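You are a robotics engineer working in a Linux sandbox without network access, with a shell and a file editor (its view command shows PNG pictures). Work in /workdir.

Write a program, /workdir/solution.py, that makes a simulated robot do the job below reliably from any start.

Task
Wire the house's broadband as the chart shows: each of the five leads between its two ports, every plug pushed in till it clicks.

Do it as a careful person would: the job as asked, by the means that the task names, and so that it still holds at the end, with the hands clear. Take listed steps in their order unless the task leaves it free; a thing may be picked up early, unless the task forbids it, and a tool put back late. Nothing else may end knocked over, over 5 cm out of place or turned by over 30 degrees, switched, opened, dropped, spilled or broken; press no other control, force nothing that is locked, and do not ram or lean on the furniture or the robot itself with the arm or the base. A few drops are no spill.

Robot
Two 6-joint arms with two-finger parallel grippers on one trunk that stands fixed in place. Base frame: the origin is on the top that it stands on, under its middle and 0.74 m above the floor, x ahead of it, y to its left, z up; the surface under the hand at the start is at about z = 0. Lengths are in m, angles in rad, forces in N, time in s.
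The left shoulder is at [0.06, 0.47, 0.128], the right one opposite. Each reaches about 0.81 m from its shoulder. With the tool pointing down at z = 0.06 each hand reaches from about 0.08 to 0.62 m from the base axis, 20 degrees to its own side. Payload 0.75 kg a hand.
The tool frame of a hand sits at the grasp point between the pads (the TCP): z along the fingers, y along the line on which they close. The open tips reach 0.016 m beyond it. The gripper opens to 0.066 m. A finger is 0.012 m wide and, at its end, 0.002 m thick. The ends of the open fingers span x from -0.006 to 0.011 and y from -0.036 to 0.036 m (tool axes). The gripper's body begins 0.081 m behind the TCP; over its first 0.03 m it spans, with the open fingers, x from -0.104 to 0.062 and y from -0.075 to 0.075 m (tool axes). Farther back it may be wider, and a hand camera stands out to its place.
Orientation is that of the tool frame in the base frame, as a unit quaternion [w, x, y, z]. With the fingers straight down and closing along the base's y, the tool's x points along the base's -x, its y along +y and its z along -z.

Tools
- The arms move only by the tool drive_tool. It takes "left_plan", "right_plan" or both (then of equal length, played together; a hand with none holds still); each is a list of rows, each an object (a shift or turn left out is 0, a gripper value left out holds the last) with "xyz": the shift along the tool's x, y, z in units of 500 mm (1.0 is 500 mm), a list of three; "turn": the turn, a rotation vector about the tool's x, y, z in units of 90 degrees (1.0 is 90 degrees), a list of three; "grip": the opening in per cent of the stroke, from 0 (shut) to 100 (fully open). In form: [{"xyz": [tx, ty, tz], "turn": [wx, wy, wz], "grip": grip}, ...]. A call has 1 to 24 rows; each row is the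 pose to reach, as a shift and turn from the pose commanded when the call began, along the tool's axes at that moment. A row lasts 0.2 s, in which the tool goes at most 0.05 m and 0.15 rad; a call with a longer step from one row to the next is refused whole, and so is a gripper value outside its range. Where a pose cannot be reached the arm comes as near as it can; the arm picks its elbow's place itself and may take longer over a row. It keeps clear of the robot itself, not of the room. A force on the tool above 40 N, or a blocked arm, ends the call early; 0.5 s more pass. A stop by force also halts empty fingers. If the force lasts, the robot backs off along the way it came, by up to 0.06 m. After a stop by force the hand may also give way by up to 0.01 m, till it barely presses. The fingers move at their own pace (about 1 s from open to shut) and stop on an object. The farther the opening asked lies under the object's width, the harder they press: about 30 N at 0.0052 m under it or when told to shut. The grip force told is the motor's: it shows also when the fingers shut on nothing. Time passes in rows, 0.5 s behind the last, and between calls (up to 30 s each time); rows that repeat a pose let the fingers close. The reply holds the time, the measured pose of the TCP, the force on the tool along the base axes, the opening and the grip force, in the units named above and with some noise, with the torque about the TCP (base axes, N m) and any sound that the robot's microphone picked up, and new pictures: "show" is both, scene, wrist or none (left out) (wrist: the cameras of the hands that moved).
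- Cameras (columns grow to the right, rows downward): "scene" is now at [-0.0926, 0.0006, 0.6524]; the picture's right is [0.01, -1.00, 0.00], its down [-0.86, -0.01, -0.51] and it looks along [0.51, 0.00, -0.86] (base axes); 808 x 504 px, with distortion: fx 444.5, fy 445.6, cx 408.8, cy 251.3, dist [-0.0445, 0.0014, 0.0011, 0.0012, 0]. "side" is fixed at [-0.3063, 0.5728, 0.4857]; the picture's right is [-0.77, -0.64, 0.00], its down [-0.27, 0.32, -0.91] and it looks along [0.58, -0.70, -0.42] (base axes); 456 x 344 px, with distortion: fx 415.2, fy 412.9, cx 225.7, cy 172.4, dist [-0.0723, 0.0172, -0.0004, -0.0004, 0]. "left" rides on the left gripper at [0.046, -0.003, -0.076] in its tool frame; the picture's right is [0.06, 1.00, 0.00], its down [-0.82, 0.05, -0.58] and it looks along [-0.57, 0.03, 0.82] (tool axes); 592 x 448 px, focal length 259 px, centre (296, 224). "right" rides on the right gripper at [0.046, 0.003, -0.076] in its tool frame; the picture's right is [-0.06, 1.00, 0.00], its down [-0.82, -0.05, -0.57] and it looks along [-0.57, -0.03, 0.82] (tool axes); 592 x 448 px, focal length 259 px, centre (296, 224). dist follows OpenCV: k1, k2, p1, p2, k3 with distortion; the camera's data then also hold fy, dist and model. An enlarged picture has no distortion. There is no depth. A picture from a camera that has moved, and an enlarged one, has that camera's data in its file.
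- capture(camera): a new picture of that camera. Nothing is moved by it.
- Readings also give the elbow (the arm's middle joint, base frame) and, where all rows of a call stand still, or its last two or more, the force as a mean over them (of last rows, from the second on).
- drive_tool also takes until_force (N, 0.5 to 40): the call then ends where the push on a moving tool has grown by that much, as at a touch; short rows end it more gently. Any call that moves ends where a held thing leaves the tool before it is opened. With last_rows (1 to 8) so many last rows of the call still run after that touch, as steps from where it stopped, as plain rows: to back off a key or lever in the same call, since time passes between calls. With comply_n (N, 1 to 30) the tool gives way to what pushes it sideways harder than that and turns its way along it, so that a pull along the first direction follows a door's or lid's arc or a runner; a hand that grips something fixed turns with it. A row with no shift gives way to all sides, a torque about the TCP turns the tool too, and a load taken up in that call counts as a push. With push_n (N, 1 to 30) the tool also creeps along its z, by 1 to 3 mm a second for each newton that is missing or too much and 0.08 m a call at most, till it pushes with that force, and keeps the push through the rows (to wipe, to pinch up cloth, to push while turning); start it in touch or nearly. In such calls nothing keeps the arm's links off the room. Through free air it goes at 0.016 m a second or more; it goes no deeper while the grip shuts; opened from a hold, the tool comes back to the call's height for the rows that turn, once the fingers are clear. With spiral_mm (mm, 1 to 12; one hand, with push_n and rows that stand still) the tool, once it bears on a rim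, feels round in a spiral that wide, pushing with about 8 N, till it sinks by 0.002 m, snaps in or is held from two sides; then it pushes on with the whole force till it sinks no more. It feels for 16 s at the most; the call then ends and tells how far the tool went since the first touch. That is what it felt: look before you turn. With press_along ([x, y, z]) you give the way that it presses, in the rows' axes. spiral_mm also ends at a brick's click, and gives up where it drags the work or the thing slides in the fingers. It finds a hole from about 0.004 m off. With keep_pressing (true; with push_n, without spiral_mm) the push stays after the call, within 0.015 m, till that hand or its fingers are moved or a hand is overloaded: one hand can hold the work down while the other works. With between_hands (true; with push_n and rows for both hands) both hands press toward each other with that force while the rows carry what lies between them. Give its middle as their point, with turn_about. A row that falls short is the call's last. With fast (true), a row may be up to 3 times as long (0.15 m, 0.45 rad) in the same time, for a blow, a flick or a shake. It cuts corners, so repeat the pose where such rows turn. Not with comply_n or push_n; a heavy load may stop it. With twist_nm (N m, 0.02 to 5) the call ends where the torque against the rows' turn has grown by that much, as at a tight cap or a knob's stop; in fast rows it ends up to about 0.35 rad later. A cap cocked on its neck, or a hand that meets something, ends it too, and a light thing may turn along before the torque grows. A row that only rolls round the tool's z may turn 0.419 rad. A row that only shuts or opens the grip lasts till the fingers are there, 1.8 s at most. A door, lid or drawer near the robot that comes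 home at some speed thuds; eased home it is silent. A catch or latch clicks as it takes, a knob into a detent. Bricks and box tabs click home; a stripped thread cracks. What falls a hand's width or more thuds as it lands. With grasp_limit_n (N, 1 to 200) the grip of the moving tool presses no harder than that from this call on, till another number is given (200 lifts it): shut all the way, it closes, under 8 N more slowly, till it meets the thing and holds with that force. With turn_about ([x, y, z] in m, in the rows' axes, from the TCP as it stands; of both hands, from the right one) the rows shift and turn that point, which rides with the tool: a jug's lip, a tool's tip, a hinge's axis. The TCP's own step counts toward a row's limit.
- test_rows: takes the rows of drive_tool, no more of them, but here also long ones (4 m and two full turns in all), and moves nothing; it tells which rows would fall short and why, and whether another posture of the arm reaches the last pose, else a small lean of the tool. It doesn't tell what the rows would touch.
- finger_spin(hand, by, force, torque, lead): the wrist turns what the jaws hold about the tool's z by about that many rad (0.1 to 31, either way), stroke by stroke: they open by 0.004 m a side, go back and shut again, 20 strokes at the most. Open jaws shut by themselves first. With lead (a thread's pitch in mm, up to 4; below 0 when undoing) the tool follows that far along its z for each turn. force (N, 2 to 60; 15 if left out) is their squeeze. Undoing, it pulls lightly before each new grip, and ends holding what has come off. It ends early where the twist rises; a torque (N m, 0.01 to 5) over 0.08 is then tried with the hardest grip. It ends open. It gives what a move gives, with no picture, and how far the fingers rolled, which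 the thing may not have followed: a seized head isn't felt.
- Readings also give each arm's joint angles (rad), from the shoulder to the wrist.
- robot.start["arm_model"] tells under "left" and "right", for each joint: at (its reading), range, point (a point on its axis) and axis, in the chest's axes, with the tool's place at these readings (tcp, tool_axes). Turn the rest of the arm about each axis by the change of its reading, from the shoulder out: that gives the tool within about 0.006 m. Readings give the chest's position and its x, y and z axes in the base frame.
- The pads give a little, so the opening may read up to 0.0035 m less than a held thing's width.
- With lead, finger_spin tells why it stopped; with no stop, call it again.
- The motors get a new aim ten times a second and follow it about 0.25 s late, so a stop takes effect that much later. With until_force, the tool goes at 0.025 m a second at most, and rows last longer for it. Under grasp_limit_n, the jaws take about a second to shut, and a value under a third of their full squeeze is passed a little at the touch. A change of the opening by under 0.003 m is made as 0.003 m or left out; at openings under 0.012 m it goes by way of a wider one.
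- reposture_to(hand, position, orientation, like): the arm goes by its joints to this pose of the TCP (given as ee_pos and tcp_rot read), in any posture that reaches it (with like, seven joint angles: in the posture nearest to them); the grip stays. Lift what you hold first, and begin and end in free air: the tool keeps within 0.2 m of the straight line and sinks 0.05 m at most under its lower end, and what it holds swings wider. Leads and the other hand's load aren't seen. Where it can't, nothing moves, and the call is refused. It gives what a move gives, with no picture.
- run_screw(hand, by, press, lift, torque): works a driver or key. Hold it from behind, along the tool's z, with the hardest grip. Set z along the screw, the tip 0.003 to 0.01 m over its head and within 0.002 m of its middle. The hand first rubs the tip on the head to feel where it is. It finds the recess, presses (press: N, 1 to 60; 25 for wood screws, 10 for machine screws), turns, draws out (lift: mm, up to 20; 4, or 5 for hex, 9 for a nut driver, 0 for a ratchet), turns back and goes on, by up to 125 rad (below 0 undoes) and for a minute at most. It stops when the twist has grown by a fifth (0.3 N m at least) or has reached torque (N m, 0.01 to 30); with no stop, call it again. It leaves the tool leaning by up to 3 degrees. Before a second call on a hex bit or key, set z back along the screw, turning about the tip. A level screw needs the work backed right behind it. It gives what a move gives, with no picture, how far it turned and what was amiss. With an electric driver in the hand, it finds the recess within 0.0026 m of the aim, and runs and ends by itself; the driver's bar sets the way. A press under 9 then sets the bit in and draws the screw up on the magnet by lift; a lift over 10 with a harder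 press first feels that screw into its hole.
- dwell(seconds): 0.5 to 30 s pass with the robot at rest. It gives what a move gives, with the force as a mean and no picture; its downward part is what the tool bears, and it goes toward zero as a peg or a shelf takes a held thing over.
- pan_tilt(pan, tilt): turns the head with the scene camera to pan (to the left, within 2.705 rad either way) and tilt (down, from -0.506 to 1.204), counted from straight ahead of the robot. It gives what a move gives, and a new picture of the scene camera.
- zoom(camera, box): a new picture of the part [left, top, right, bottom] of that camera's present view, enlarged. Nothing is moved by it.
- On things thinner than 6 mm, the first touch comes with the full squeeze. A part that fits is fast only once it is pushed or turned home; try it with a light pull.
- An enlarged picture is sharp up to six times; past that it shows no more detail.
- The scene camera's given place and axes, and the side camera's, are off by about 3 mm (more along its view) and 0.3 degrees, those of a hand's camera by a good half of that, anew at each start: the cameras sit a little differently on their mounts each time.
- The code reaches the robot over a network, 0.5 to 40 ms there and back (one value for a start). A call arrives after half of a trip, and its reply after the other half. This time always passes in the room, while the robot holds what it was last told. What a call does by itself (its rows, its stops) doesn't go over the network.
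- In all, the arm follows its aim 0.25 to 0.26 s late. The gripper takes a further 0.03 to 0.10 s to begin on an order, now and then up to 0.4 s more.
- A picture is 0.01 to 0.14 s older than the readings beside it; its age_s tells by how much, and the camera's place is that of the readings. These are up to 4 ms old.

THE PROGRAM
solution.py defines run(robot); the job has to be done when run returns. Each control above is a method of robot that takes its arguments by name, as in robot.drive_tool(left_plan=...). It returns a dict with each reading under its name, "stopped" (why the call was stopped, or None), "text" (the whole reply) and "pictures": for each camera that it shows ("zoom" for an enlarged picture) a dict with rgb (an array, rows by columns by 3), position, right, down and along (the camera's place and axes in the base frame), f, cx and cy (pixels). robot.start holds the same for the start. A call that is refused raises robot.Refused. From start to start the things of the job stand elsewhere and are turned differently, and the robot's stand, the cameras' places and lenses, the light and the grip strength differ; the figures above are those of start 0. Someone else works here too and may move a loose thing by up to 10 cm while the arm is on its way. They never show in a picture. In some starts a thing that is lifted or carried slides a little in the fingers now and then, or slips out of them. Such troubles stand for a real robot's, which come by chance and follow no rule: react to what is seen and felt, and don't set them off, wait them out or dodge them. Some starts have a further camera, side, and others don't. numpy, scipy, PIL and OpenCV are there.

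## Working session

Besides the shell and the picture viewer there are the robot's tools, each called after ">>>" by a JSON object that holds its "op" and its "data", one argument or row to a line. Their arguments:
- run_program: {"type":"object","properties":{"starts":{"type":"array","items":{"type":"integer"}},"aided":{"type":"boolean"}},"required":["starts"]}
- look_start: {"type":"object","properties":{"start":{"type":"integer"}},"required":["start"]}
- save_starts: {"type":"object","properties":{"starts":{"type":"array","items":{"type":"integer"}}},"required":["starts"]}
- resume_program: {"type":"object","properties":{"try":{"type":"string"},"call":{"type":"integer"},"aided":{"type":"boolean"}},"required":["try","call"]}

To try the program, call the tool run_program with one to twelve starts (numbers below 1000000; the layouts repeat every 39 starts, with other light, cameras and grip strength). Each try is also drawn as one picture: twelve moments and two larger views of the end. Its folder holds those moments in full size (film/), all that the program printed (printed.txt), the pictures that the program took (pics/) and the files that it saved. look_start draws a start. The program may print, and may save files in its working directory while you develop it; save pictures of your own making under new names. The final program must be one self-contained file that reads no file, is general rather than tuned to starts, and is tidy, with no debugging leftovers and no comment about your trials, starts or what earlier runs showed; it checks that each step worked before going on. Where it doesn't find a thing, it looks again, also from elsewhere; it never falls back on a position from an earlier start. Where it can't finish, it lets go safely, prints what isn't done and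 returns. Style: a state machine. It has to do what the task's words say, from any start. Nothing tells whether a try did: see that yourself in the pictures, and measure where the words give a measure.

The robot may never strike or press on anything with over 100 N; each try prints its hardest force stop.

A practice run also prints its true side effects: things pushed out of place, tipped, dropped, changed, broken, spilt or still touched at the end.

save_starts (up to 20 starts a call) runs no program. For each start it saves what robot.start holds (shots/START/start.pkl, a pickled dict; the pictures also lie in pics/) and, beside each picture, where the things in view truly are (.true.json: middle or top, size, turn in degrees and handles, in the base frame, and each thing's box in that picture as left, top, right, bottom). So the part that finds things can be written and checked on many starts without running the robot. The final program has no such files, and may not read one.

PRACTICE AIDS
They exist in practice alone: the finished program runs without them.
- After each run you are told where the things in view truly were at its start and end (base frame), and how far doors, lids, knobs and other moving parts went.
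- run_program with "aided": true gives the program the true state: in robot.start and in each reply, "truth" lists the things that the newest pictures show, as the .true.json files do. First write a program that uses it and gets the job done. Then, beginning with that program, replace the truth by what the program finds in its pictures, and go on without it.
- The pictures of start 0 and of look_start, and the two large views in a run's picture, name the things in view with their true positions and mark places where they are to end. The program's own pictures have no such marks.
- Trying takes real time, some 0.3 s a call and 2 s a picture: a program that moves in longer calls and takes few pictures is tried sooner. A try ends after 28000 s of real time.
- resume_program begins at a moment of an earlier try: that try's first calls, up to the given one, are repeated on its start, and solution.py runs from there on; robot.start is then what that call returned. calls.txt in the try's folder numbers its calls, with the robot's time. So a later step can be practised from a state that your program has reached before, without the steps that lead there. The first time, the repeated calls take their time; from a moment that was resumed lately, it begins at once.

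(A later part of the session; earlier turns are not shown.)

```bash
cd /workdir && wc -l src/*.py dev/*.py && cat src/f_plan.py
```

```text
   201 src/a_geom.py
    96 src/b_board.py
   218 src/c_plug.py
    66 src/d_chart.py
   135 src/d_survey.py
   258 src/e_arm.py
   304 src/f_plan.py
   393 src/g_job.py
    29 dev/an1.py
    14 dev/an10.py
    20 dev/an11.py
    10 dev/an12.py
    21 dev/an2.py
    19 dev/an3.py
    10 dev/an4.py
    13 dev/an5.py
    13 dev/an6.py
    17 dev/an7.py
    26 dev/an9.py
    16 dev/bad.py
    12 dev/build.py
    15 dev/cam.py
    15 dev/cl.py
    21 dev/col.py
    12 dev/d1.py
    32 dev/e1.py
    44 dev/e2.py
    41 dev/e3.py
   204 dev/e4.py
   113 dev/e5.py
     1 dev/few.py
    37 dev/fing.py
    39 dev/geo1.py
    23 dev/geo2.py
    58 dev/geo3.py
    71 dev/geo4.py
    11 dev/hp.py
    22 dev/kin.py
    29 dev/lib0.py
    15 dev/mont.py
    15 dev/own.py
    13 dev/pp.py
    13 dev/r1.py
    10 dev/rs.py
     7 dev/sub.py
    17 dev/sum.py
    13 dev/sv.py
    14 dev/sv2.py
    41 dev/t1.py
    45 dev/t2.py
    13 dev/t3.py
    19 dev/t4.py
    44 dev/t5.py
    20 dev/t6.py
    20 dev/t7.py
    35 dev/t8.py
    25 dev/t9.py
     9 dev/tb.py
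    12 dev/tc.py
    12 dev/tc2.py
    26 dev/tf.py
    29 dev/th.py
    12 dev/th2.py
    28 dev/tl.py
    14 dev/tl2.py
    24 dev/tp.py
     4 dev/tp2.py
     5 dev/tp3.py
    66 dev/tr.py
    21 dev/ts.py
    39 dev/vis.py
   100 dev/x0.py
  3459 total


# ---------------------------------------------------- choosing what to do next

LEANS = np.array([30, 25, 35, 20, 40]) * DEG   # of a hand that brings a plug to its port
MORE_LEANS = np.array([10, 50, 0]) * DEG
ROLL = 42 * DEG   # how far the hand tips to either side to roll a plug over
SLEEVE_END = 0.03  # how far behind a plug its cord can first be taken
CLEAR_BY = 0.052  # how far the hand comes and goes along its fingers, so as to pass the plugs in the ports
HOVER = 0.072     # from how far back along its fingers it first looks at what it is to take
CARRY_HEIGHT = 0.088


def grasp_pose(lean, roll=0):
    """The tool in a plug's frame, with the finger ends just above the table and behind the boot's front."""
    corners = FINGER_TIP @ tool_turn(lean).T
    return pose(turn=(roll, 0, 0)) @ pose((-6.7 * MM - corners[:, 0].max(), 0, -4.8 * MM - corners[:, 2].min()), tool_turn(lean))


def ahead(T, distance):
    return T @ pose((distance, 0, 0))


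@dataclass
class End:
    """A loose end of a lead."""
    colour: str
    port: str
    plug: np.ndarray    # its pose, if it shows
    course: np.ndarray  # the cord, from the plug on
    cost: float
    under: dict = None  # for each other lead: the points of the course at which that one lies on top
    hook: tuple = None  # where it is hooked through another lead: that lead's end, the side to cross to, the pivot


@dataclass
class Step:
    """One errand: an arm takes a lead's end, to wire it, lay it elsewhere, draw it out or roll it over."""
    errand: str
    end: End
    spot: np.ndarray  # what the fingers take: the plug's frame, or a like one on its cord
    behind: float     # how far behind the plug that is
    cost: float = 0
    arm: Arm = None
    grasp: np.ndarray = None
    roll: float = 0


class Planner:
    """Weighs the errands that the table offers."""

    def __init__(self, arms, board, chart):
        self.arms, self.board, self.chart = arms, board, chart
        self.table, self.ends, self.leads, self.wired, self.tried = None, [], {}, set(), []

    def next_step(self, table):
        self.table = table
        self.leads = {colour: table.hanging(colour) if self.begun(colour) else table.maps[colour] for colour in self.chart}
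        self.ends = [end for colour in self.chart for end in self.loose_ends(colour)]
        self.find_crossings()
        turns = self.order_costs()
        steps = [step for end in self.ends for step in self.steps_for(end, 8 if end.hook else end.cost + turns.get(end.colour, 0))]
        steps.sort(key=lambda step: step.cost)
        trace("survey", survey=table, steps=steps)
        best = None
        for step in steps:
            if best and step.cost >= best.cost:
                break
            if self.choose_grasp(step):
                if step.errand != "wire":
                    step.cost += (self.place_for if step.errand == "lay" else self.draw_for)(step, inv(step.grasp))[0]
                if step.cost < (best.cost if best else np.inf):
                    best = step
        if best:
            self.tried.append((best.end.port, best.spot[:2, 3].copy()))
        return best

    def on_board(self, points):
        return move(inv(self.board), points)

    def begun(self, colour):
        return bool(self.wired & set(self.chart[colour]))

    def other_port(self, end):
        return next(name for name in self.chart[end.colour] if name != end.port)

    # How the leads lie

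    def course_from(self, colour, port):
        return self.table.follow(colour, port_pose(self.board, port)[:3, 3], yaw_of(self.board) + np.pi)

    def loose_ends(self, colour):
        ports = self.chart[colour]
        free = [port for port in ports if port not in self.wired]
        plugs = [plug.T for plug in self.table.plugs[colour] if plug.score > (0.7 if colour == "grey" else 0.6)]
        plugs = [plug for plug in plugs if self.table.at(self.table.open, move(plug, BOOT.mean(0))) > 0.5][:len(free)]
        ends = [(plug, self.table.follow(colour, plug[:3, 3], yaw_of(plug) + np.pi)) for plug in plugs]
        if len(free) == 1:
            ends.append((None, self.course_from(colour, ports[1 - ports.index(free[0])])[::-1]))
        elif free and len(plugs) < 2:
            course = ends[0][1] if ends else self.table.whole_course(colour)
            ends += [(None, course[::-1]), (None, course)][:2 - len(plugs)]
        for k, (plug, course) in enumerate(ends):
            if len(free) == 1:
                yield End(colour, free[0], plug, course, 4 * (plug is None))
            elif len(course) > 8:
                # A lead is best begun with the plug that draws its loop open, which leaves the other one in the clear.
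                end = flat_pose(*course[0], 0, heading(course[0] - course[8]))
                rest = ends[1 - k][1][:1] if len(plugs) == 2 else course
                outward = -np.sign((rest.mean(0) - course[0]) @ end[:2, 1])
                port = ports[int(outward < 0)]
                opening = outward * (PORTS[port] - self.on_board(end[:3, 3])[1])
                short = (PORTS[ports[0]] - PORTS[ports[1]] - 0.07) / 2 - opening
                yield End(colour, port, plug, course,
                          4 * (plug is None) + np.clip(short, 0, 0.03) / 0.02 + np.clip(-opening, 0, 0.12) / 0.02)

    def find_crossings(self):
        """Notes where each end lies under other leads, and which ends are hooked through one another."""
        cords = {colour: np.vstack([np.ones((1, 2))] + [end.course for end in self.ends if end.colour == colour]
                                   + [self.course_from(colour, port) for port in self.wired & set(ports)])
                 for colour, ports in self.chart.items()}
        for end in self.ends:
            end.under = {other: [k for k in self.table.hidden_by(other, end.colour, end.course)
                                 if norm(cords[other] - end.course[k]).min() < 9 * MM] for other in cords}
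        for end, other in itertools.permutations([end for end in self.ends if not self.begun(end.colour)], 2):
            under, crossed = (min(ks, default=0) for ks in (end.under[other.colour], other.under[end.colour]))
            over = norm(end.course[:under + 1] - other.course[crossed])
            straight = all(norm(course[k] - course[0]) > 0.8 * k * CORD_STEP for course, k in ((end.course, under), (other.course, crossed)))
            if straight and over.min() < 9 * MM and over.argmin() < under - 2:
                leg = flat_pose(*other.course[0], LYING_HEIGHT, heading(other.course[0] - other.course[crossed]))
                end.hook = leg, -np.sign((end.course[0] - other.course[0]) @ leg[:2, 1]), end.course[under]

    def covered(self, end):
        """The points of an end's course at which any other lead lies on top."""
        return np.array(sorted(itertools.chain(*end.under.values())), int)

    # The order of the leads

    def hindrance(self, first, later):
        """How much a lead, hanging from its two ports, will be in the way of one that is wired after it."""
        left, right = (PORTS[name] for name in self.chart[first])
        half, along = (left - right) / 2, np.linspace(-1, 1, 101)
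        loop = np.c_[-0.034 - (0.215 - 0.42 * half) * (1 - np.abs(along) ** (0.24 / half)), right + half * (1 + along)]
        left, right = (PORTS[name] for name in self.chart[later])
        cost = any(right < PORTS[name] < left for name in self.chart[first]) * (0.093 / (left - right)) ** 2
        cost += 3 * any(end.under[later] for end in self.ends if end.colour == first)
        for end in self.ends:
            if end.colour == later and end.plug is not None:
                x, y, _ = self.on_board(move(end.plug, GRASPED))
                cost += np.exp(-(norm(loop - (x, y)).min() / 0.035) ** 2) + 0.3 * (x > np.interp(y, loop[:, 1], loop[:, 0]))
        return cost

    def order_costs(self):
        """For each lead that is not begun: the cost of beginning it next. Begun ones are to be finished first."""
        waiting = [colour for colour in self.chart if not self.begun(colour)]
        pairs = {pair: self.hindrance(*pair) for pair in itertools.permutations(waiting, 2)}
        totals = {order: sum(pairs[pair] for pair in itertools.combinations(order, 2)) for order in itertools.permutations(waiting)}
        return {colour: 22 + 5 * (min(totals[order] for order in totals if order[0] == colour) - min(totals.values()))
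                for colour in waiting}

    # Where to take a lead

    def steps_for(self, end, cost):
        course, covered, steps = end.course, self.covered(end), []
        if end.plug is not None:
            steps += [Step("wire", end, end.plug, 0, 30 * bool(end.hook)), Step("lay", end, end.plug, 0, 1.5),
                      Step("lay", end, ahead(end.plug, -SLEEVE_END), SLEEVE_END, 1.7)]
        for k in range(9, min(46, len(course) - 4), 2):
            spot = flat_pose(*course[k], CORD_RADIUS, heading(course[k - 1] - course[k + 3]))
            steps.append(Step("draw", end, spot, k * CORD_STEP, 3 + k / 20) if (covered < k).any() else
                         Step("lay", end, spot, k * CORD_STEP, 1.5 + (k / 14) ** 2))
        high, low = self.other_leads(end.colour, False), self.other_leads(end.colour, True)
        weights = self.table.at(self.table.low, course[covered]) if len(covered) else 0
        for step in steps:
            beyond = covered * CORD_STEP - step.behind  # a cord that lies across just behind the fingers would be lifted too
            step.cost += cost + (step.errand != "draw") * (8 * weights * (beyond >= 0) * (2 - beyond / 0.04).clip(0, 1)).max(initial=0)
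            step.cost += 10 * self.crowding(high if step.behind else low, step.spot)
            step.cost += sum(0.5 + 4 * (norm(at - step.spot[:2, 3]) < 12 * MM) for name, at in self.tried if name == end.port)
        return steps

    def other_leads(self, colour, lying):
        """A map of the other leads; if lying, the cords that hang high from their ports count for little."""
        return np.max([lead * (self.table.low if lying and self.begun(other) else 1)
                       for other, lead in self.leads.items() if other != colour], 0).astype(np.float32)

    def crowding(self, others, spot, margin=0):
        """About how many cords lie where the fingers would come down on this spot."""
        points = grid(np.arange(-20 - margin, 2 + margin), np.arange(-14 - margin, 15 + margin), [0]) * MM
        return float(self.table.at(others, move(spot, points)).mean() / 0.2)

    def crossings(self, others, start, end):
        """About how many cords lie across the straight way between two poses."""
        points = np.linspace(start[:3, 3], end[:3, 3], int(norm((end - start)[:2, 3]) / MM) + 1)
        return float(self.table.at(others, points).sum() / 7)

    def hand_is_clear(self, tool):
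        """Whether the hand keeps off the board, its boxes and the plugs in them, on its way down to this pose."""
        x, y, z = self.on_board(np.vstack([move(behind_tool(tool, back), HAND) for back in (0, 0.015, 0.03)])).T
        hit = (y > BOARD_ENDS[0]) & (y < BOARD_ENDS[1]) & np.where(z < -0.033, x > -0.023, (x > -0.004) & (z < 0.036))
        for port in self.wired:
            hit |= (x > -0.038) & (np.abs(z) < 0.01) & (np.abs(y - PORTS[port]) < 0.01)
        return not hit.any()

    def port_ease(self, arm, port, grasp):
        seat = port_pose(self.board, port)
        return arm.ease(seat @ grasp, ahead(seat, -0.05) @ grasp)

    def choose_grasp(self, step):
        """Gives the step the arm and the lean that suit it best; tells whether any do."""
        choices, port = [], step.end.port
        leans = MORE_LEANS[::2] if step.roll else np.r_[LEANS, MORE_LEANS] if step.behind else LEANS
        for arm, (rank, lean) in itertools.product([step.arm] if step.arm else self.arms, enumerate(leans)):
            grasp = grasp_pose(lean, step.roll)
            tools = [step.spot @ grasp_pose(lean, roll) for roll in {step.roll, -step.roll}]
            ease = all(map(self.hand_is_clear, tools)) and arm.ease(*tools, *(behind_tool(tool, CLEAR_BY) for tool in tools))
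            if step.errand == "wire" and ease:
                ease = min(ease, self.port_ease(arm, port, grasp))
            far = behind_tool(step.spot @ grasp, HOVER)
            if ease > 0.3 and arm.ease(far, above(far, 0.04)):
                lever = abs(port_pose(self.board, port)[1, 3] - arm.chain.points[0][1])
                choices.append((1 - ease + 0.05 * rank + lever, arm, grasp))
        if choices:
            _, step.arm, step.grasp = min(choices, key=lambda choice: choice[0])
        return bool(choices)

    # Where to bring a lead

    def slack(self, step, point):
        """How much cord is to spare between a lead's wired end and the fingers at this point."""
        other = self.other_port(step.end)
        used = norm(port_pose(self.board, other)[:3, 3] - point) if other in self.wired else 0
        return LEAD_LENGTH - step.behind - used

    def carry_height(self, step, *tools):
        """The height at which the step's plug hangs free, as far as the arm and the cord allow it over these poses."""
        for height in np.arange(step.behind + 0.04, CARRY_HEIGHT, -0.01):
            raised = [above(tool, height) for tool in tools]
            if step.arm.ease(*raised) and all(self.slack(step, tool[:3, 3]) > 0.07 for tool in raised):
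                return height
        return CARRY_HEIGHT

    def draw_for(self, step, held):
        """Where to draw a cord along the table for its plug to come out from under other leads.
        Gives the cost and the tool's pose there."""
        covered, others = self.covered(step.end), self.other_leads(step.end.colour, False)
        last = covered[covered * CORD_STEP < step.behind].max()
        pivot, best = step.end.course[last], (np.inf, step.spot @ inv(held))
        for turn, length in grid(np.arange(-60, 61, 30) * DEG, np.arange(0.04, 0.21, 0.04)):
            there = ahead(step.spot @ pose(turn=(0, 0, turn)), -length)
            drawn = norm(there[:2, 3] - pivot) - (step.behind - last * CORD_STEP)
            cost = abs(last * CORD_STEP + 0.05 - drawn) / 0.04 + abs(turn) + 2 * self.crossings(others, step.spot, there)
            tool = there @ inv(held)
            if drawn > 0.02 and cost < best[0] and self.slack(step, there[:3, 3]) > 0.05 and step.arm.ease(tool, above(tool, 0.09)) > 0.2:
                best = cost, tool
        return best

    def places_to_unhook(self, step, others):
        """Places across the leg of the other lead, from where the plug's cord passes under that lead only."""
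        leg, side, pivot = step.end.hook
        for x, y in grid(np.arange(-0.16, 0.13, 0.01), side * np.array([0.028, 0.036, 0.044])):
            at = move(leg, (x, y, 0))
            place = flat_pose(*at, heading(unit(at[:2] - pivot) + leg[:2, 0]))
            if self.on_board(at)[0] < -0.07 and (at[:2] - pivot) @ leg[:2, 0] > 0.03:
                yield abs(norm(at[:2] - pivot) - norm(step.end.course[0] - pivot)) / 0.03 + 5 * self.crowding(others, place, 8), [place]

    def places_by_port(self, step, others):
        """Clear places before the board: for each its cost, and how the plug may come to lie there."""
        end, other = step.end, self.other_port(step.end)
        outward, tied = np.sign(PORTS[end.port] - PORTS[other]), other in self.wired
        now = self.on_board(ahead(step.spot, step.behind)[:3, 3])[:2]
        middle = self.on_board([*end.course[:43][-1], 0])[:2]
        pivots = [self.on_board([*end.course[k], 0])[:2] for k in self.covered(end)[:1] if k < 36]
        for x, y in grid(-np.arange(0.085, 0.31, 0.015), PORTS[end.port] + np.arange(-0.27, 0.28, 0.015)):
            span = outward * (y - PORTS[other])
            # Once it is let go, the springy cord turns the plug outward by about this angle.
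            sprung = min(max(tied * (2.4 * span - 5.2 * x - 0.37), outward * heading((x, y) - middle) - 0.14), 1.2)
            place = self.board @ flat_pose(x, y, LYING_HEIGHT - PORT_HEIGHT, 0.7 * outward * sprung)
            taken = ahead(place, -step.behind)
            if tied and (span < 0.06 or np.hypot(x, span) > 0.29 or self.slack(step, taken[:3, 3]) < 0.08):
                continue
            cost = 5 * self.crowding(others, ahead(place, 0.005), 12) + norm(now - (x, y)) / 0.2 + abs(y - PORTS[end.port]) / 0.4
            cost += 0.4 * self.crossings(others, step.spot, taken) + 0.8 * self.crossings(others, place, ahead(taken, -0.08))
            cost += sum(norm(at - place[:2, 3]) < 0.03 for name, at in self.tried if name == end.port)
            cost += (not tied) * max(outward * (now[1] - y), 0) / 0.04
            cost += sum(max(0.08 - ((x, y) - pivot) @ unit(now - pivot), 0) / 0.01 for pivot in pivots)
            yield cost, [place, place @ pose(turn=(0, 0, outward * (0.3 * sprung + 0.15)))]

    def place_for(self, step, held):
        """A place for the step's plug, if possible one from where an arm can take it to its port.
        Gives its cost and the tool's pose there; where there is none, the pose where it was taken."""
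        places, makeshift = (self.places_to_unhook, 0) if step.end.hook else (self.places_by_port, 12)
        takers = [(arm, grasp) for arm in self.arms for grasp in map(grasp_pose, LEANS[[0, 3, 4]])
                  if self.port_ease(arm, step.end.port, grasp) > 0.3]
        best = np.inf, step.spot @ inv(held)
        for cost, rests in sorted(places(step, self.other_leads(step.end.colour, False)), key=lambda entry: entry[0]):
            if cost >= best[0]:
                break
            tool = ahead(rests[0], -step.behind) @ inv(held)
            handy = any(arm.ease(*(pose((0.012, -0.016 * arm.sign, 0)) @ rest @ grasp for rest in rests),
                                 *(behind_tool(rest @ grasp, HOVER + 0.01) for rest in rests)) > 0.35 for arm, grasp in takers)
            cost += 0 if handy else makeshift
            if cost < best[0] and self.hand_is_clear(tool) and step.arm.ease(tool, above(tool, CARRY_HEIGHT)) > 0.3:
                best = cost, tool
        return best
```

```bash
cd /workdir && cat src/g_job.py
```

```text
# -------------------------------------------------------------------- the job

HEAD_POSES = [(0, 1.05), (0.3, 1.05), (-0.3, 1.05), (0, 0.85), (0, 1.2)]
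ENTERED = 4.5 * MM
WIGGLE = 0.12 * MM  # for each newton of push
MOST_ROUNDS = 30


def level(T):
    """A plug's pose, turned level about the place where it is grasped."""
    return flat_pose(*move(T, GRASPED), yaw_of(T)) @ pose(-GRASPED)


class Job:
    """The state machine. Each state does its part, checks it and gives the next state."""

    def __init__(self, robot):
        self.robot, self.head = robot, Head(robot)
        self.arms = [Arm(robot, "left"), Arm(robot, "right")]
        self.board = self.plan = self.step = self.arm = self.held = self.beyond = None
        self.rounds = self.attempts = self.troubles = 0

    def run(self):
        state = self.clear_view
        while state:
            trace("state", state.__name__)
            try:
                state = state()
            except (Trouble, self.robot.Refused) as trouble:
                print(f"{state.__name__}: {trouble}")
                trace("trouble", state.__name__, str(trouble).split(";")[0])
                state = self.after_trouble(state)
        if self.plan is None:
            print("Not done: no lead is wired.")
            return
        for colour, ports in self.plan.chart.items():
            for port in set(ports) - self.plan.wired:
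                print(f"Not done: the {colour} lead is not in {port}.")

    def after_trouble(self, state):
        """The state that follows one that failed."""
        self.troubles += 1
        if self.step is None or self.troubles > 7:
            return None
        return {self.recover: self.let_go, self.lay_down: self.put_back, self.put_back: self.let_go,
                self.let_go: self.withdraw, self.withdraw: self.withdraw}.get(state, self.recover)

    # Getting to know the place

    def clear_view(self):
        for arm in self.arms:
            arm.park()
        return self.find_board

    def find_board(self):
        for pan, tilt in HEAD_POSES:
            self.head.turn(pan, tilt)
            self.board = find_board(self.head.zoom(grid([0.33, 0.53], [-0.42, 0.38], [PORT_HEIGHT])))
            if self.board is not None:
                trace("board", self.board[:3, 3], yaw_of(self.board))
                return self.read_chart
        raise Trouble("the ports were not found")

    def read_chart(self):
        corners = move(self.board, grid([CHART_BEHIND], [-0.36, 0.24], [-0.03, 0.32]))
        for pan, tilt in HEAD_POSES:
            self.head.turn(pan, tilt - 0.15)
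            chart = read_chart(self.head.zoom(corners), self.board)
            if chart:
                self.plan = Planner(self.arms, self.board, chart)
                return self.calibrate
        raise Trouble("the chart could not be read")

    def calibrate(self):
        """Each hand looks at its fingers and at the ports, to learn how it lies beside its readings."""
        for arm in self.arms:
            middle = PORTS["LAN 2"] + 0.01 if arm.sign > 0 else (PORTS["ROOM 2"] + PORTS["ROOM 3"]) / 2
            fingers = arm.find_fingers()
            for back, aside in ((0.12, 0), (0.15, 0.02), (0.10, 0.01)):
                place = self.board @ pose((-back, middle + arm.sign * aside, 0.045), tool_turn(25 * DEG))
                arm.go(place)
                fingers = fingers or arm.find_fingers()
                view, hidden = arm.look(move(self.board, [0, middle, 0]), 1.8)
                fit = sight_ports(view, hidden, arm.camera, self.board, PORTS, np.r_[[8 * MM] * 3, 2 * DEG, 2 * DEG, 3 * DEG])
                if fingers and fit.share() > 0.8 and fit.agree.sum() > 200:
                    break
            else:
                arm.park()
                raise Trouble(f"the {arm.side} hand did not see the ports")
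            arm.correct(view, self.board @ inv(fit.T))
            trace("calibrated", arm.side, np.r_[arm.offset, rotvec(arm.twist)], view=view, fits=[fit])
            arm.park()
        return self.survey

    def survey(self):
        """Looks at the table and the ports, and chooses the next errand."""
        plan, self.step = self.plan, None
        self.rounds, self.troubles = self.rounds + 1, 0
        for pan, tilt in HEAD_POSES:
            self.head.turn(pan, tilt)
            table = Survey([self.head.zoom(grid(self.board[0, 3] - [0.42, 0], ys, [0, PORT_HEIGHT]))
                            for ys in ([-0.52, 0.03], [-0.03, 0.52])], self.board)
            for colour, ports in plan.chart.items():
                for port in plan.wired & set(ports):
                    if table.shows_plug(colour, port_pose(self.board, port)) < 0.1:
                        print(f"survey: the {colour} plug has come out of {port}")
                        plan.wired.remove(port)
            if len(plan.wired) == len(PORTS):
                trace("survey", survey=table)
                return None
            if self.rounds > MOST_ROUNDS:
                raise Trouble("too many tries")
            self.step = plan.next_step(table)
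            if self.step:
                self.arm = self.step.arm
                trace("step", self.step.end.colour, self.step.end.port, self.arm.side, self.step.errand + "hook" * bool(self.step.end.hook), self.step.behind)
                return self.hover
        raise Trouble("no loose end of a lead was found within reach")

    # Taking a lead

    def see_spot(self, reach, heights):
        """Looks for what the step takes, within reach of where it is expected, and corrects its pose. It may lie higher
        by these heights, along the line on which the head camera saw it. Tells whether a plug's contacts face the hand."""
        arm, step, colour = self.arm, self.step, self.step.end.colour
        seen_ahead = step.behind * (step.behind <= SLEEVE_END)
        expected = ahead(step.spot, seen_ahead)
        view, hidden = arm.look(move(expected, GRASPED), 3.2)
        arm.white = np.median(view.rgb[hidden < 0.5], 0)
        tones = Tones(view, arm.white, (inv(view.T) @ expected)[2, 3], hidden)
        ray, found = (self.head.view.T - expected)[:3, 3], []
        for height, roll in itertools.product(heights, {0, np.sign(step.roll) * np.pi / 2}):
            T = inv(view.T) @ pose(ray * height / ray[2]) @ expected
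            if step.behind > SLEEVE_END:
                (score, T), contacts = find_cord(tones, T, colour, reach), True
                trace("cord", score, difference(expected, view.T @ T), view=view)
            else:
                score, fit, contacts = find_lying(tones, T, colour, reach, roll)
                trace("plug", score, contacts, fit.share(), difference(expected, view.T @ fit.T), view=view, fits=[fit])
                score, T = (score + 0.2 * contacts) * (fit.share() > 0.5), fit.T
            found.append((score, contacts, level(view.T @ T)))
            if score > 0.72 and contacts:
                break
        score, contacts, spot = max(found, key=lambda entry: entry[0])
        if score < (0.45 if step.behind > SLEEVE_END else 0.6):
            raise Trouble(f"the {colour} lead is not where it was seen")
        if spot[2, 3] < -3 * MM:
            ray = (view.T - spot)[:3, 3]
            spot = pose(ray * (CORD_RADIUS - spot[2, 3]) / ray[2]) @ spot
        spot = ahead(spot, -seen_ahead)
        if norm((spot - step.spot)[:3, 3]) > 0.012 and not self.plan.hand_is_clear(spot @ step.grasp):
            raise Trouble(f"the {colour} lead lies too near the board")
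        step.spot = spot
        return contacts

    def hover(self):
        """Looks at the lead from above. A plug whose contacts are not on top is rolled over before it is wired:
        from the left if they show there, else from the right."""
        step = self.step
        far = behind_tool(step.spot @ step.grasp, HOVER)
        self.arm.go(above(far, 0.04), far, opening=0.044)
        if self.see_spot(0.02, [0, 0.015, 0.03, 0.045][:1 if step.roll else 4]) or (step.errand != "wire" and step.roll >= 0):
            return self.descend
        spot = ahead(step.spot, step.behind - SLEEVE_END)
        self.step = Step("roll", step.end, spot, SLEEVE_END, arm=self.arm, roll=ROLL if step.roll else -ROLL)
        if self.plan.choose_grasp(self.step):
            self.arm.go(above(far, 0.04))
            return self.hover
        self.step, step.errand = step, "roll" if step.roll else "lay"
        return self.descend

    def descend(self):
        """The fingers go down shut, so that no cord above gets between them, and open just over what they take."""
        arm, step = self.arm, self.step
        arm.go(behind_tool(step.spot @ step.grasp, HOVER), opening=0.002)
        arm.settle(behind_tool(step.spot @ step.grasp, 0.021), 4 * MM, pace=0.012)
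        arm.grip(0.026)
        self.see_spot(0.008, [0])
        deeper = max(3 * MM - step.spot[2, 3], -5 * MM) if step.behind and not step.roll else 0
        for distance, tolerance in ((0.015, 1.6 * MM), (0, 8 * MM if step.roll else 2.2 * MM)):
            target = behind_tool(above(step.spot, deeper) @ step.grasp, distance)
            error = arm.settle(target, tolerance, pace=0.004, opening=0.015 if step.behind else 0.021) @ step.spot[:3, :3]
            trace("down", np.r_[error, 0, 0, 0], arm.force)
            if (np.abs(error) > (9 * MM if step.behind else [4 * MM, 3 * MM, 4.5 * MM])).any():
                raise Trouble("the fingers did not get down beside the lead")
        return self.grasp

    def grasp(self):
        arm, step = self.arm, self.step
        arm.grip(0)
        trace("width", arm.width)
        least, most = (0.009, 0.0145) if not step.behind else (0.0015, 0.007 if step.behind == SLEEVE_END else 0.0042)
        if not least < arm.width < most:
            raise Trouble("the fingers did not close on the lead alone")
        error = difference(step.spot, arm.tool @ inv(step.grasp))
        self.held = inv(step.grasp) @ pose((-error[0], 0, -error[2]))
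        return {"draw": self.draw_out, "roll": self.roll_over}.get(step.errand, self.lift)

    def draw_out(self):
        """Draws the cord along the table, so that its plug slips out from under the other leads."""
        there = self.plan.draw_for(self.step, self.held)[1]
        self.arm.go(above(self.arm.tool, 0.008), above(there, 0.01), pace=0.01)
        return self.let_go

    def roll_over(self):
        """Turns the cord, and the plug with it, by a quarter of a turn."""
        spot = self.step.spot
        tools = [spot @ pose(turn=(-part * self.step.roll, 0, 0)) @ self.step.grasp for part in (0, 0.5, 1, 1.5, 2)]
        self.arm.go(*(above(tool, 0.014) for tool in tools), above(tools[-1], 0.005), pace=0.02)
        self.arm.grip(0.015)
        self.held = None
        self.arm.go(behind_tool(self.arm.tool, 0.04), pace=0.01)
        return self.withdraw

    def see_held(self, view):
        """Finds anew how the plug sits in the fingers."""
        arm = self.arm
        if arm.width < 0.009:
            raise Trouble("the plug has slipped out of the fingers")
        T = inv(arm.camera) @ self.held
        fit, contacts = find_held(Tones(view, arm.white, T[2, 3]), T, self.step.end.colour)
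        trace("held", contacts, fit.share(), difference(inv(self.step.grasp), arm.camera @ fit.T), view=view, fits=[fit])
        if not contacts or fit.share() < 0.7:
            raise Trouble("the plug does not show in the fingers as it should")
        self.held = arm.camera @ fit.T
        ends = move(inv(self.held), FINGER_TIP)[:, 0]
        lean = np.arcsin(self.held[2, 0])
        if ends.max() > -MM or ends.min() < -0.026 or not 12 * DEG < lean < 50 * DEG:
            raise Trouble("the plug has slid too far in the fingers")

    def lift(self):
        arm, step = self.arm, self.step
        drawn = pose(-0.03 * (step.behind > SLEEVE_END) * step.spot[:3, 0]) @ behind_tool(arm.tool, 0.016)
        clear = behind_tool(drawn, CLEAR_BY - 0.016)
        arm.go(drawn, clear, above(clear, max(CARRY_HEIGHT - (clear @ self.held)[2, 3], 0)), pace=0.015)
        if step.errand == "lay":
            return self.lay_down
        self.see_held(arm.look(move(arm.tool @ self.held, CONTACTS), 3.5)[0])
        return self.carry

    def lower_to(self, tool):
        """Lays the held lead on the table. A plug that hangs from its cord is drawn backward as it comes down."""
        arm, step = self.arm, self.step
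        if arm.width < 0.0012:
            raise Trouble("the lead has slipped out of the fingers")
        here = above(arm.tool, tool[2, 3] - arm.tool[2, 3])
        there = pose(0.6 * step.behind * (tool @ self.held)[:3, 0]) @ tool
        there = there if arm.ease(above(there, CARRY_HEIGHT)) else tool
        height = self.plan.carry_height(step, here, there) - LYING_HEIGHT
        trace("lay", tool[:3, 3], height)
        arm.go(above(here, height), above(there, height), above(tool, 0.012), pace=0.018)
        arm.go(above(tool, 0.002), pace=0.004)
        return self.let_go

    def lay_down(self):
        return self.lower_to(self.plan.place_for(self.step, self.held)[1])

    def put_back(self):
        return self.lower_to(self.step.spot @ inv(self.held))

    # Plugging it in

    def tip_error(self):
        """Where the held plug's tip lies in the frame of its port."""
        return difference(port_pose(self.board, self.step.end.port), self.arm.tool @ self.held @ TIP)

    def carry(self):
        arm, port = self.arm, port_pose(self.board, self.step.end.port)
        tip = inv(self.held @ TIP)
        via = above(ahead(port, -0.035), CARRY_HEIGHT - PORT_HEIGHT)
        clear = min(-0.035 - move(inv(port), (arm.tool @ self.held @ TIP)[:3, 3])[0], 0)
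        arm.go(pose(port[:3, 0] * clear) @ arm.tool, via @ tip, ahead(port, -0.026) @ tip, pace=0.022)
        self.attempts = 0
        self.sight(4 * MM, 24)
        return self.line_up

    def sight(self, spread, least):
        """Sees the held plug and its port in one picture, and corrects the poses of both."""
        arm, port = self.arm, self.step.end.port
        view, hidden = arm.look(move(arm.tool @ self.held, CONTACTS + [0, 0, 0.004]), 3.5)
        self.see_held(view)
        hidden = np.maximum(hidden, plug_mask(view, inv(arm.camera) @ self.held))
        fit = sight_ports(view, hidden, arm.camera, self.board, [port], np.r_[[spread] * 3, [spread / 0.25] * 3])
        before = arm.tool
        if fit.agree.sum() >= least and fit.share() > 0.6:
            arm.correct(view, self.board @ inv(fit.T))
        trace("sight", fit.agree.sum(), fit.share(), difference(before, arm.tool), self.tip_error(), view=view, fits=[fit])
        if least > 20 and (fit.agree.sum() < least or fit.share() <= 0.6):
            raise Trouble(f"{port} is not in sight")

    def line_up(self):
        """Brings the tip up to the port. What it is off by at each halt is allowed for at the next."""
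        arm, port = self.arm, port_pose(self.board, self.step.end.port)
        self.attempts += 1
        self.beyond = np.zeros(6)
        for gap in (0.009, 0.003):
            arm.go(stepped(ahead(port, -gap), self.beyond) @ inv(self.held @ TIP), pace=gap / 3 + MM)
            error = self.tip_error() * [0, 1, 1, 1, 1, 1]
            trace("at" if gap > 0.005 else "try", self.tip_error())
            self.beyond -= 0.6 * error.clip(-1.5 * MM, 1.5 * MM)
            if gap > 0.005:
                self.sight(1.2 * MM, 16)
        return self.enter if np.abs(error[:3]).max() < 2 * MM and np.abs(error[3:]).max() < 2 * DEG else self.back_off

    def press(self, advance, force, wiggle=0.0):
        """Aims the tip this much deeper into the port and presses; a wiggle frees it from the port's walls."""
        port, tip = port_pose(self.board, self.step.end.port), self.held @ TIP
        middle = stepped(ahead(port, max(self.tip_error()[0] + advance, 1.5 * MM)), self.beyond)
        around = [middle @ pose((0, -self.arm.sign * wiggle * np.sin(angle), 0.6 * wiggle * np.cos(angle)))
                  for angle in np.arange(0, 360, 45) * DEG if wiggle]
        self.arm.press([T @ inv(tip) for T in around + [middle]], tip[:3, 3], force * port[:3, 0])

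    def enter(self):
        """Slides the tip into the port, with a light push once it is there."""
        self.arm.clicked = False
        for force in (0, 2, 4.5, 7):
            self.press(2.5 * MM, force)
            trace("in", force, self.tip_error(), self.arm.force)
            if self.tip_error()[0] > ENTERED:
                return self.push_home
        return self.back_off

    def push_home(self):
        """Pushes harder and harder till the plug clicks."""
        arm = self.arm
        self.press(3 * MM, 8)
        for advance, force in itertools.product((MM, 2.5 * MM), (12, 15, 18, 21, 24, 27)):
            if arm.clicked or self.tip_error()[0] < ENTERED or arm.width < 0.009:
                break
            with suppress(Stopped):
                self.press(advance, force, force * WIGGLE)
            trace("push", force, self.tip_error(), arm.force, arm.aim_lost, arm.clicked)
        arm.relax()
        trace("relaxed", self.tip_error(), arm.force, arm.clicked)
        return self.seated if arm.clicked else self.back_off

    def back_off(self):
        """Draws the plug out for another try. One that bears the pull has latched after all."""
        arm, inward = self.arm, self.board[:3, 0]
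        for force in (1, 2, 3, 4, 5, 7, 9):
            if self.tip_error()[0] > ENTERED:
                self.press(-2 * MM, -force, 1.5 * MM)
                trace("pull", force, self.tip_error(), arm.force)
        if self.tip_error()[0] > ENTERED:
            arm.relax()
            print(f"back_off: the plug is fast in {self.step.end.port}, but no click was heard")
            return self.seated
        arm.go(pose(inward * (-0.022 - self.tip_error()[0])) @ arm.tool, pace=0.004)
        trace("back", self.tip_error())
        if self.attempts == 4:
            raise Trouble(f"the plug did not go into {self.step.end.port}")
        self.sight(1.5 * MM, 16)
        return self.line_up

    def seated(self):
        self.plan.wired.add(self.step.end.port)
        return self.let_go

    # Getting clear

    def let_go(self):
        self.arm.grip(0.021)
        self.held = None
        return self.withdraw

    def withdraw(self):
        """The hand rises toward the board, so that a cord which has caught on a finger goes slack and drops off."""
        arm = self.arm
        up = above(arm.tool, max(0.09 - arm.tool[2, 3], 0))
        room = max(-0.06 - move(inv(self.board), up[:3, 3])[0], 0)
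        tops = [above(pose(part * room * self.board[:3, 0]) @ up, max(height - up[2, 3], 0))
                for height in (0.19, 0.14) for part in (0.6, 0.3, 0)]
        arm.go(up, next((top for top in tops if arm.ease(top)), up), pace=0.015)
        arm.park()
        return self.survey

    def recover(self):
        """After a step that failed: empty fingers go back the way they came; a held lead is to be laid down."""
        arm = self.arm
        arm.relax()
        if self.held is None or arm.width < 0.0012:
            arm.grip(0.021)
            arm.go(behind_tool(arm.tool, np.clip(0.07 - arm.tool[2, 3], 0, CLEAR_BY)), pace=0.01)
            return self.let_go
        back = min(-0.06 - move(inv(self.board), (arm.tool @ self.held)[:3, 3])[0], 0)
        arm.go(pose(self.board[:3, 0] * back) @ arm.tool, pace=0.01)
        return self.lay_down


def run(robot):
    Job(robot).run()
```

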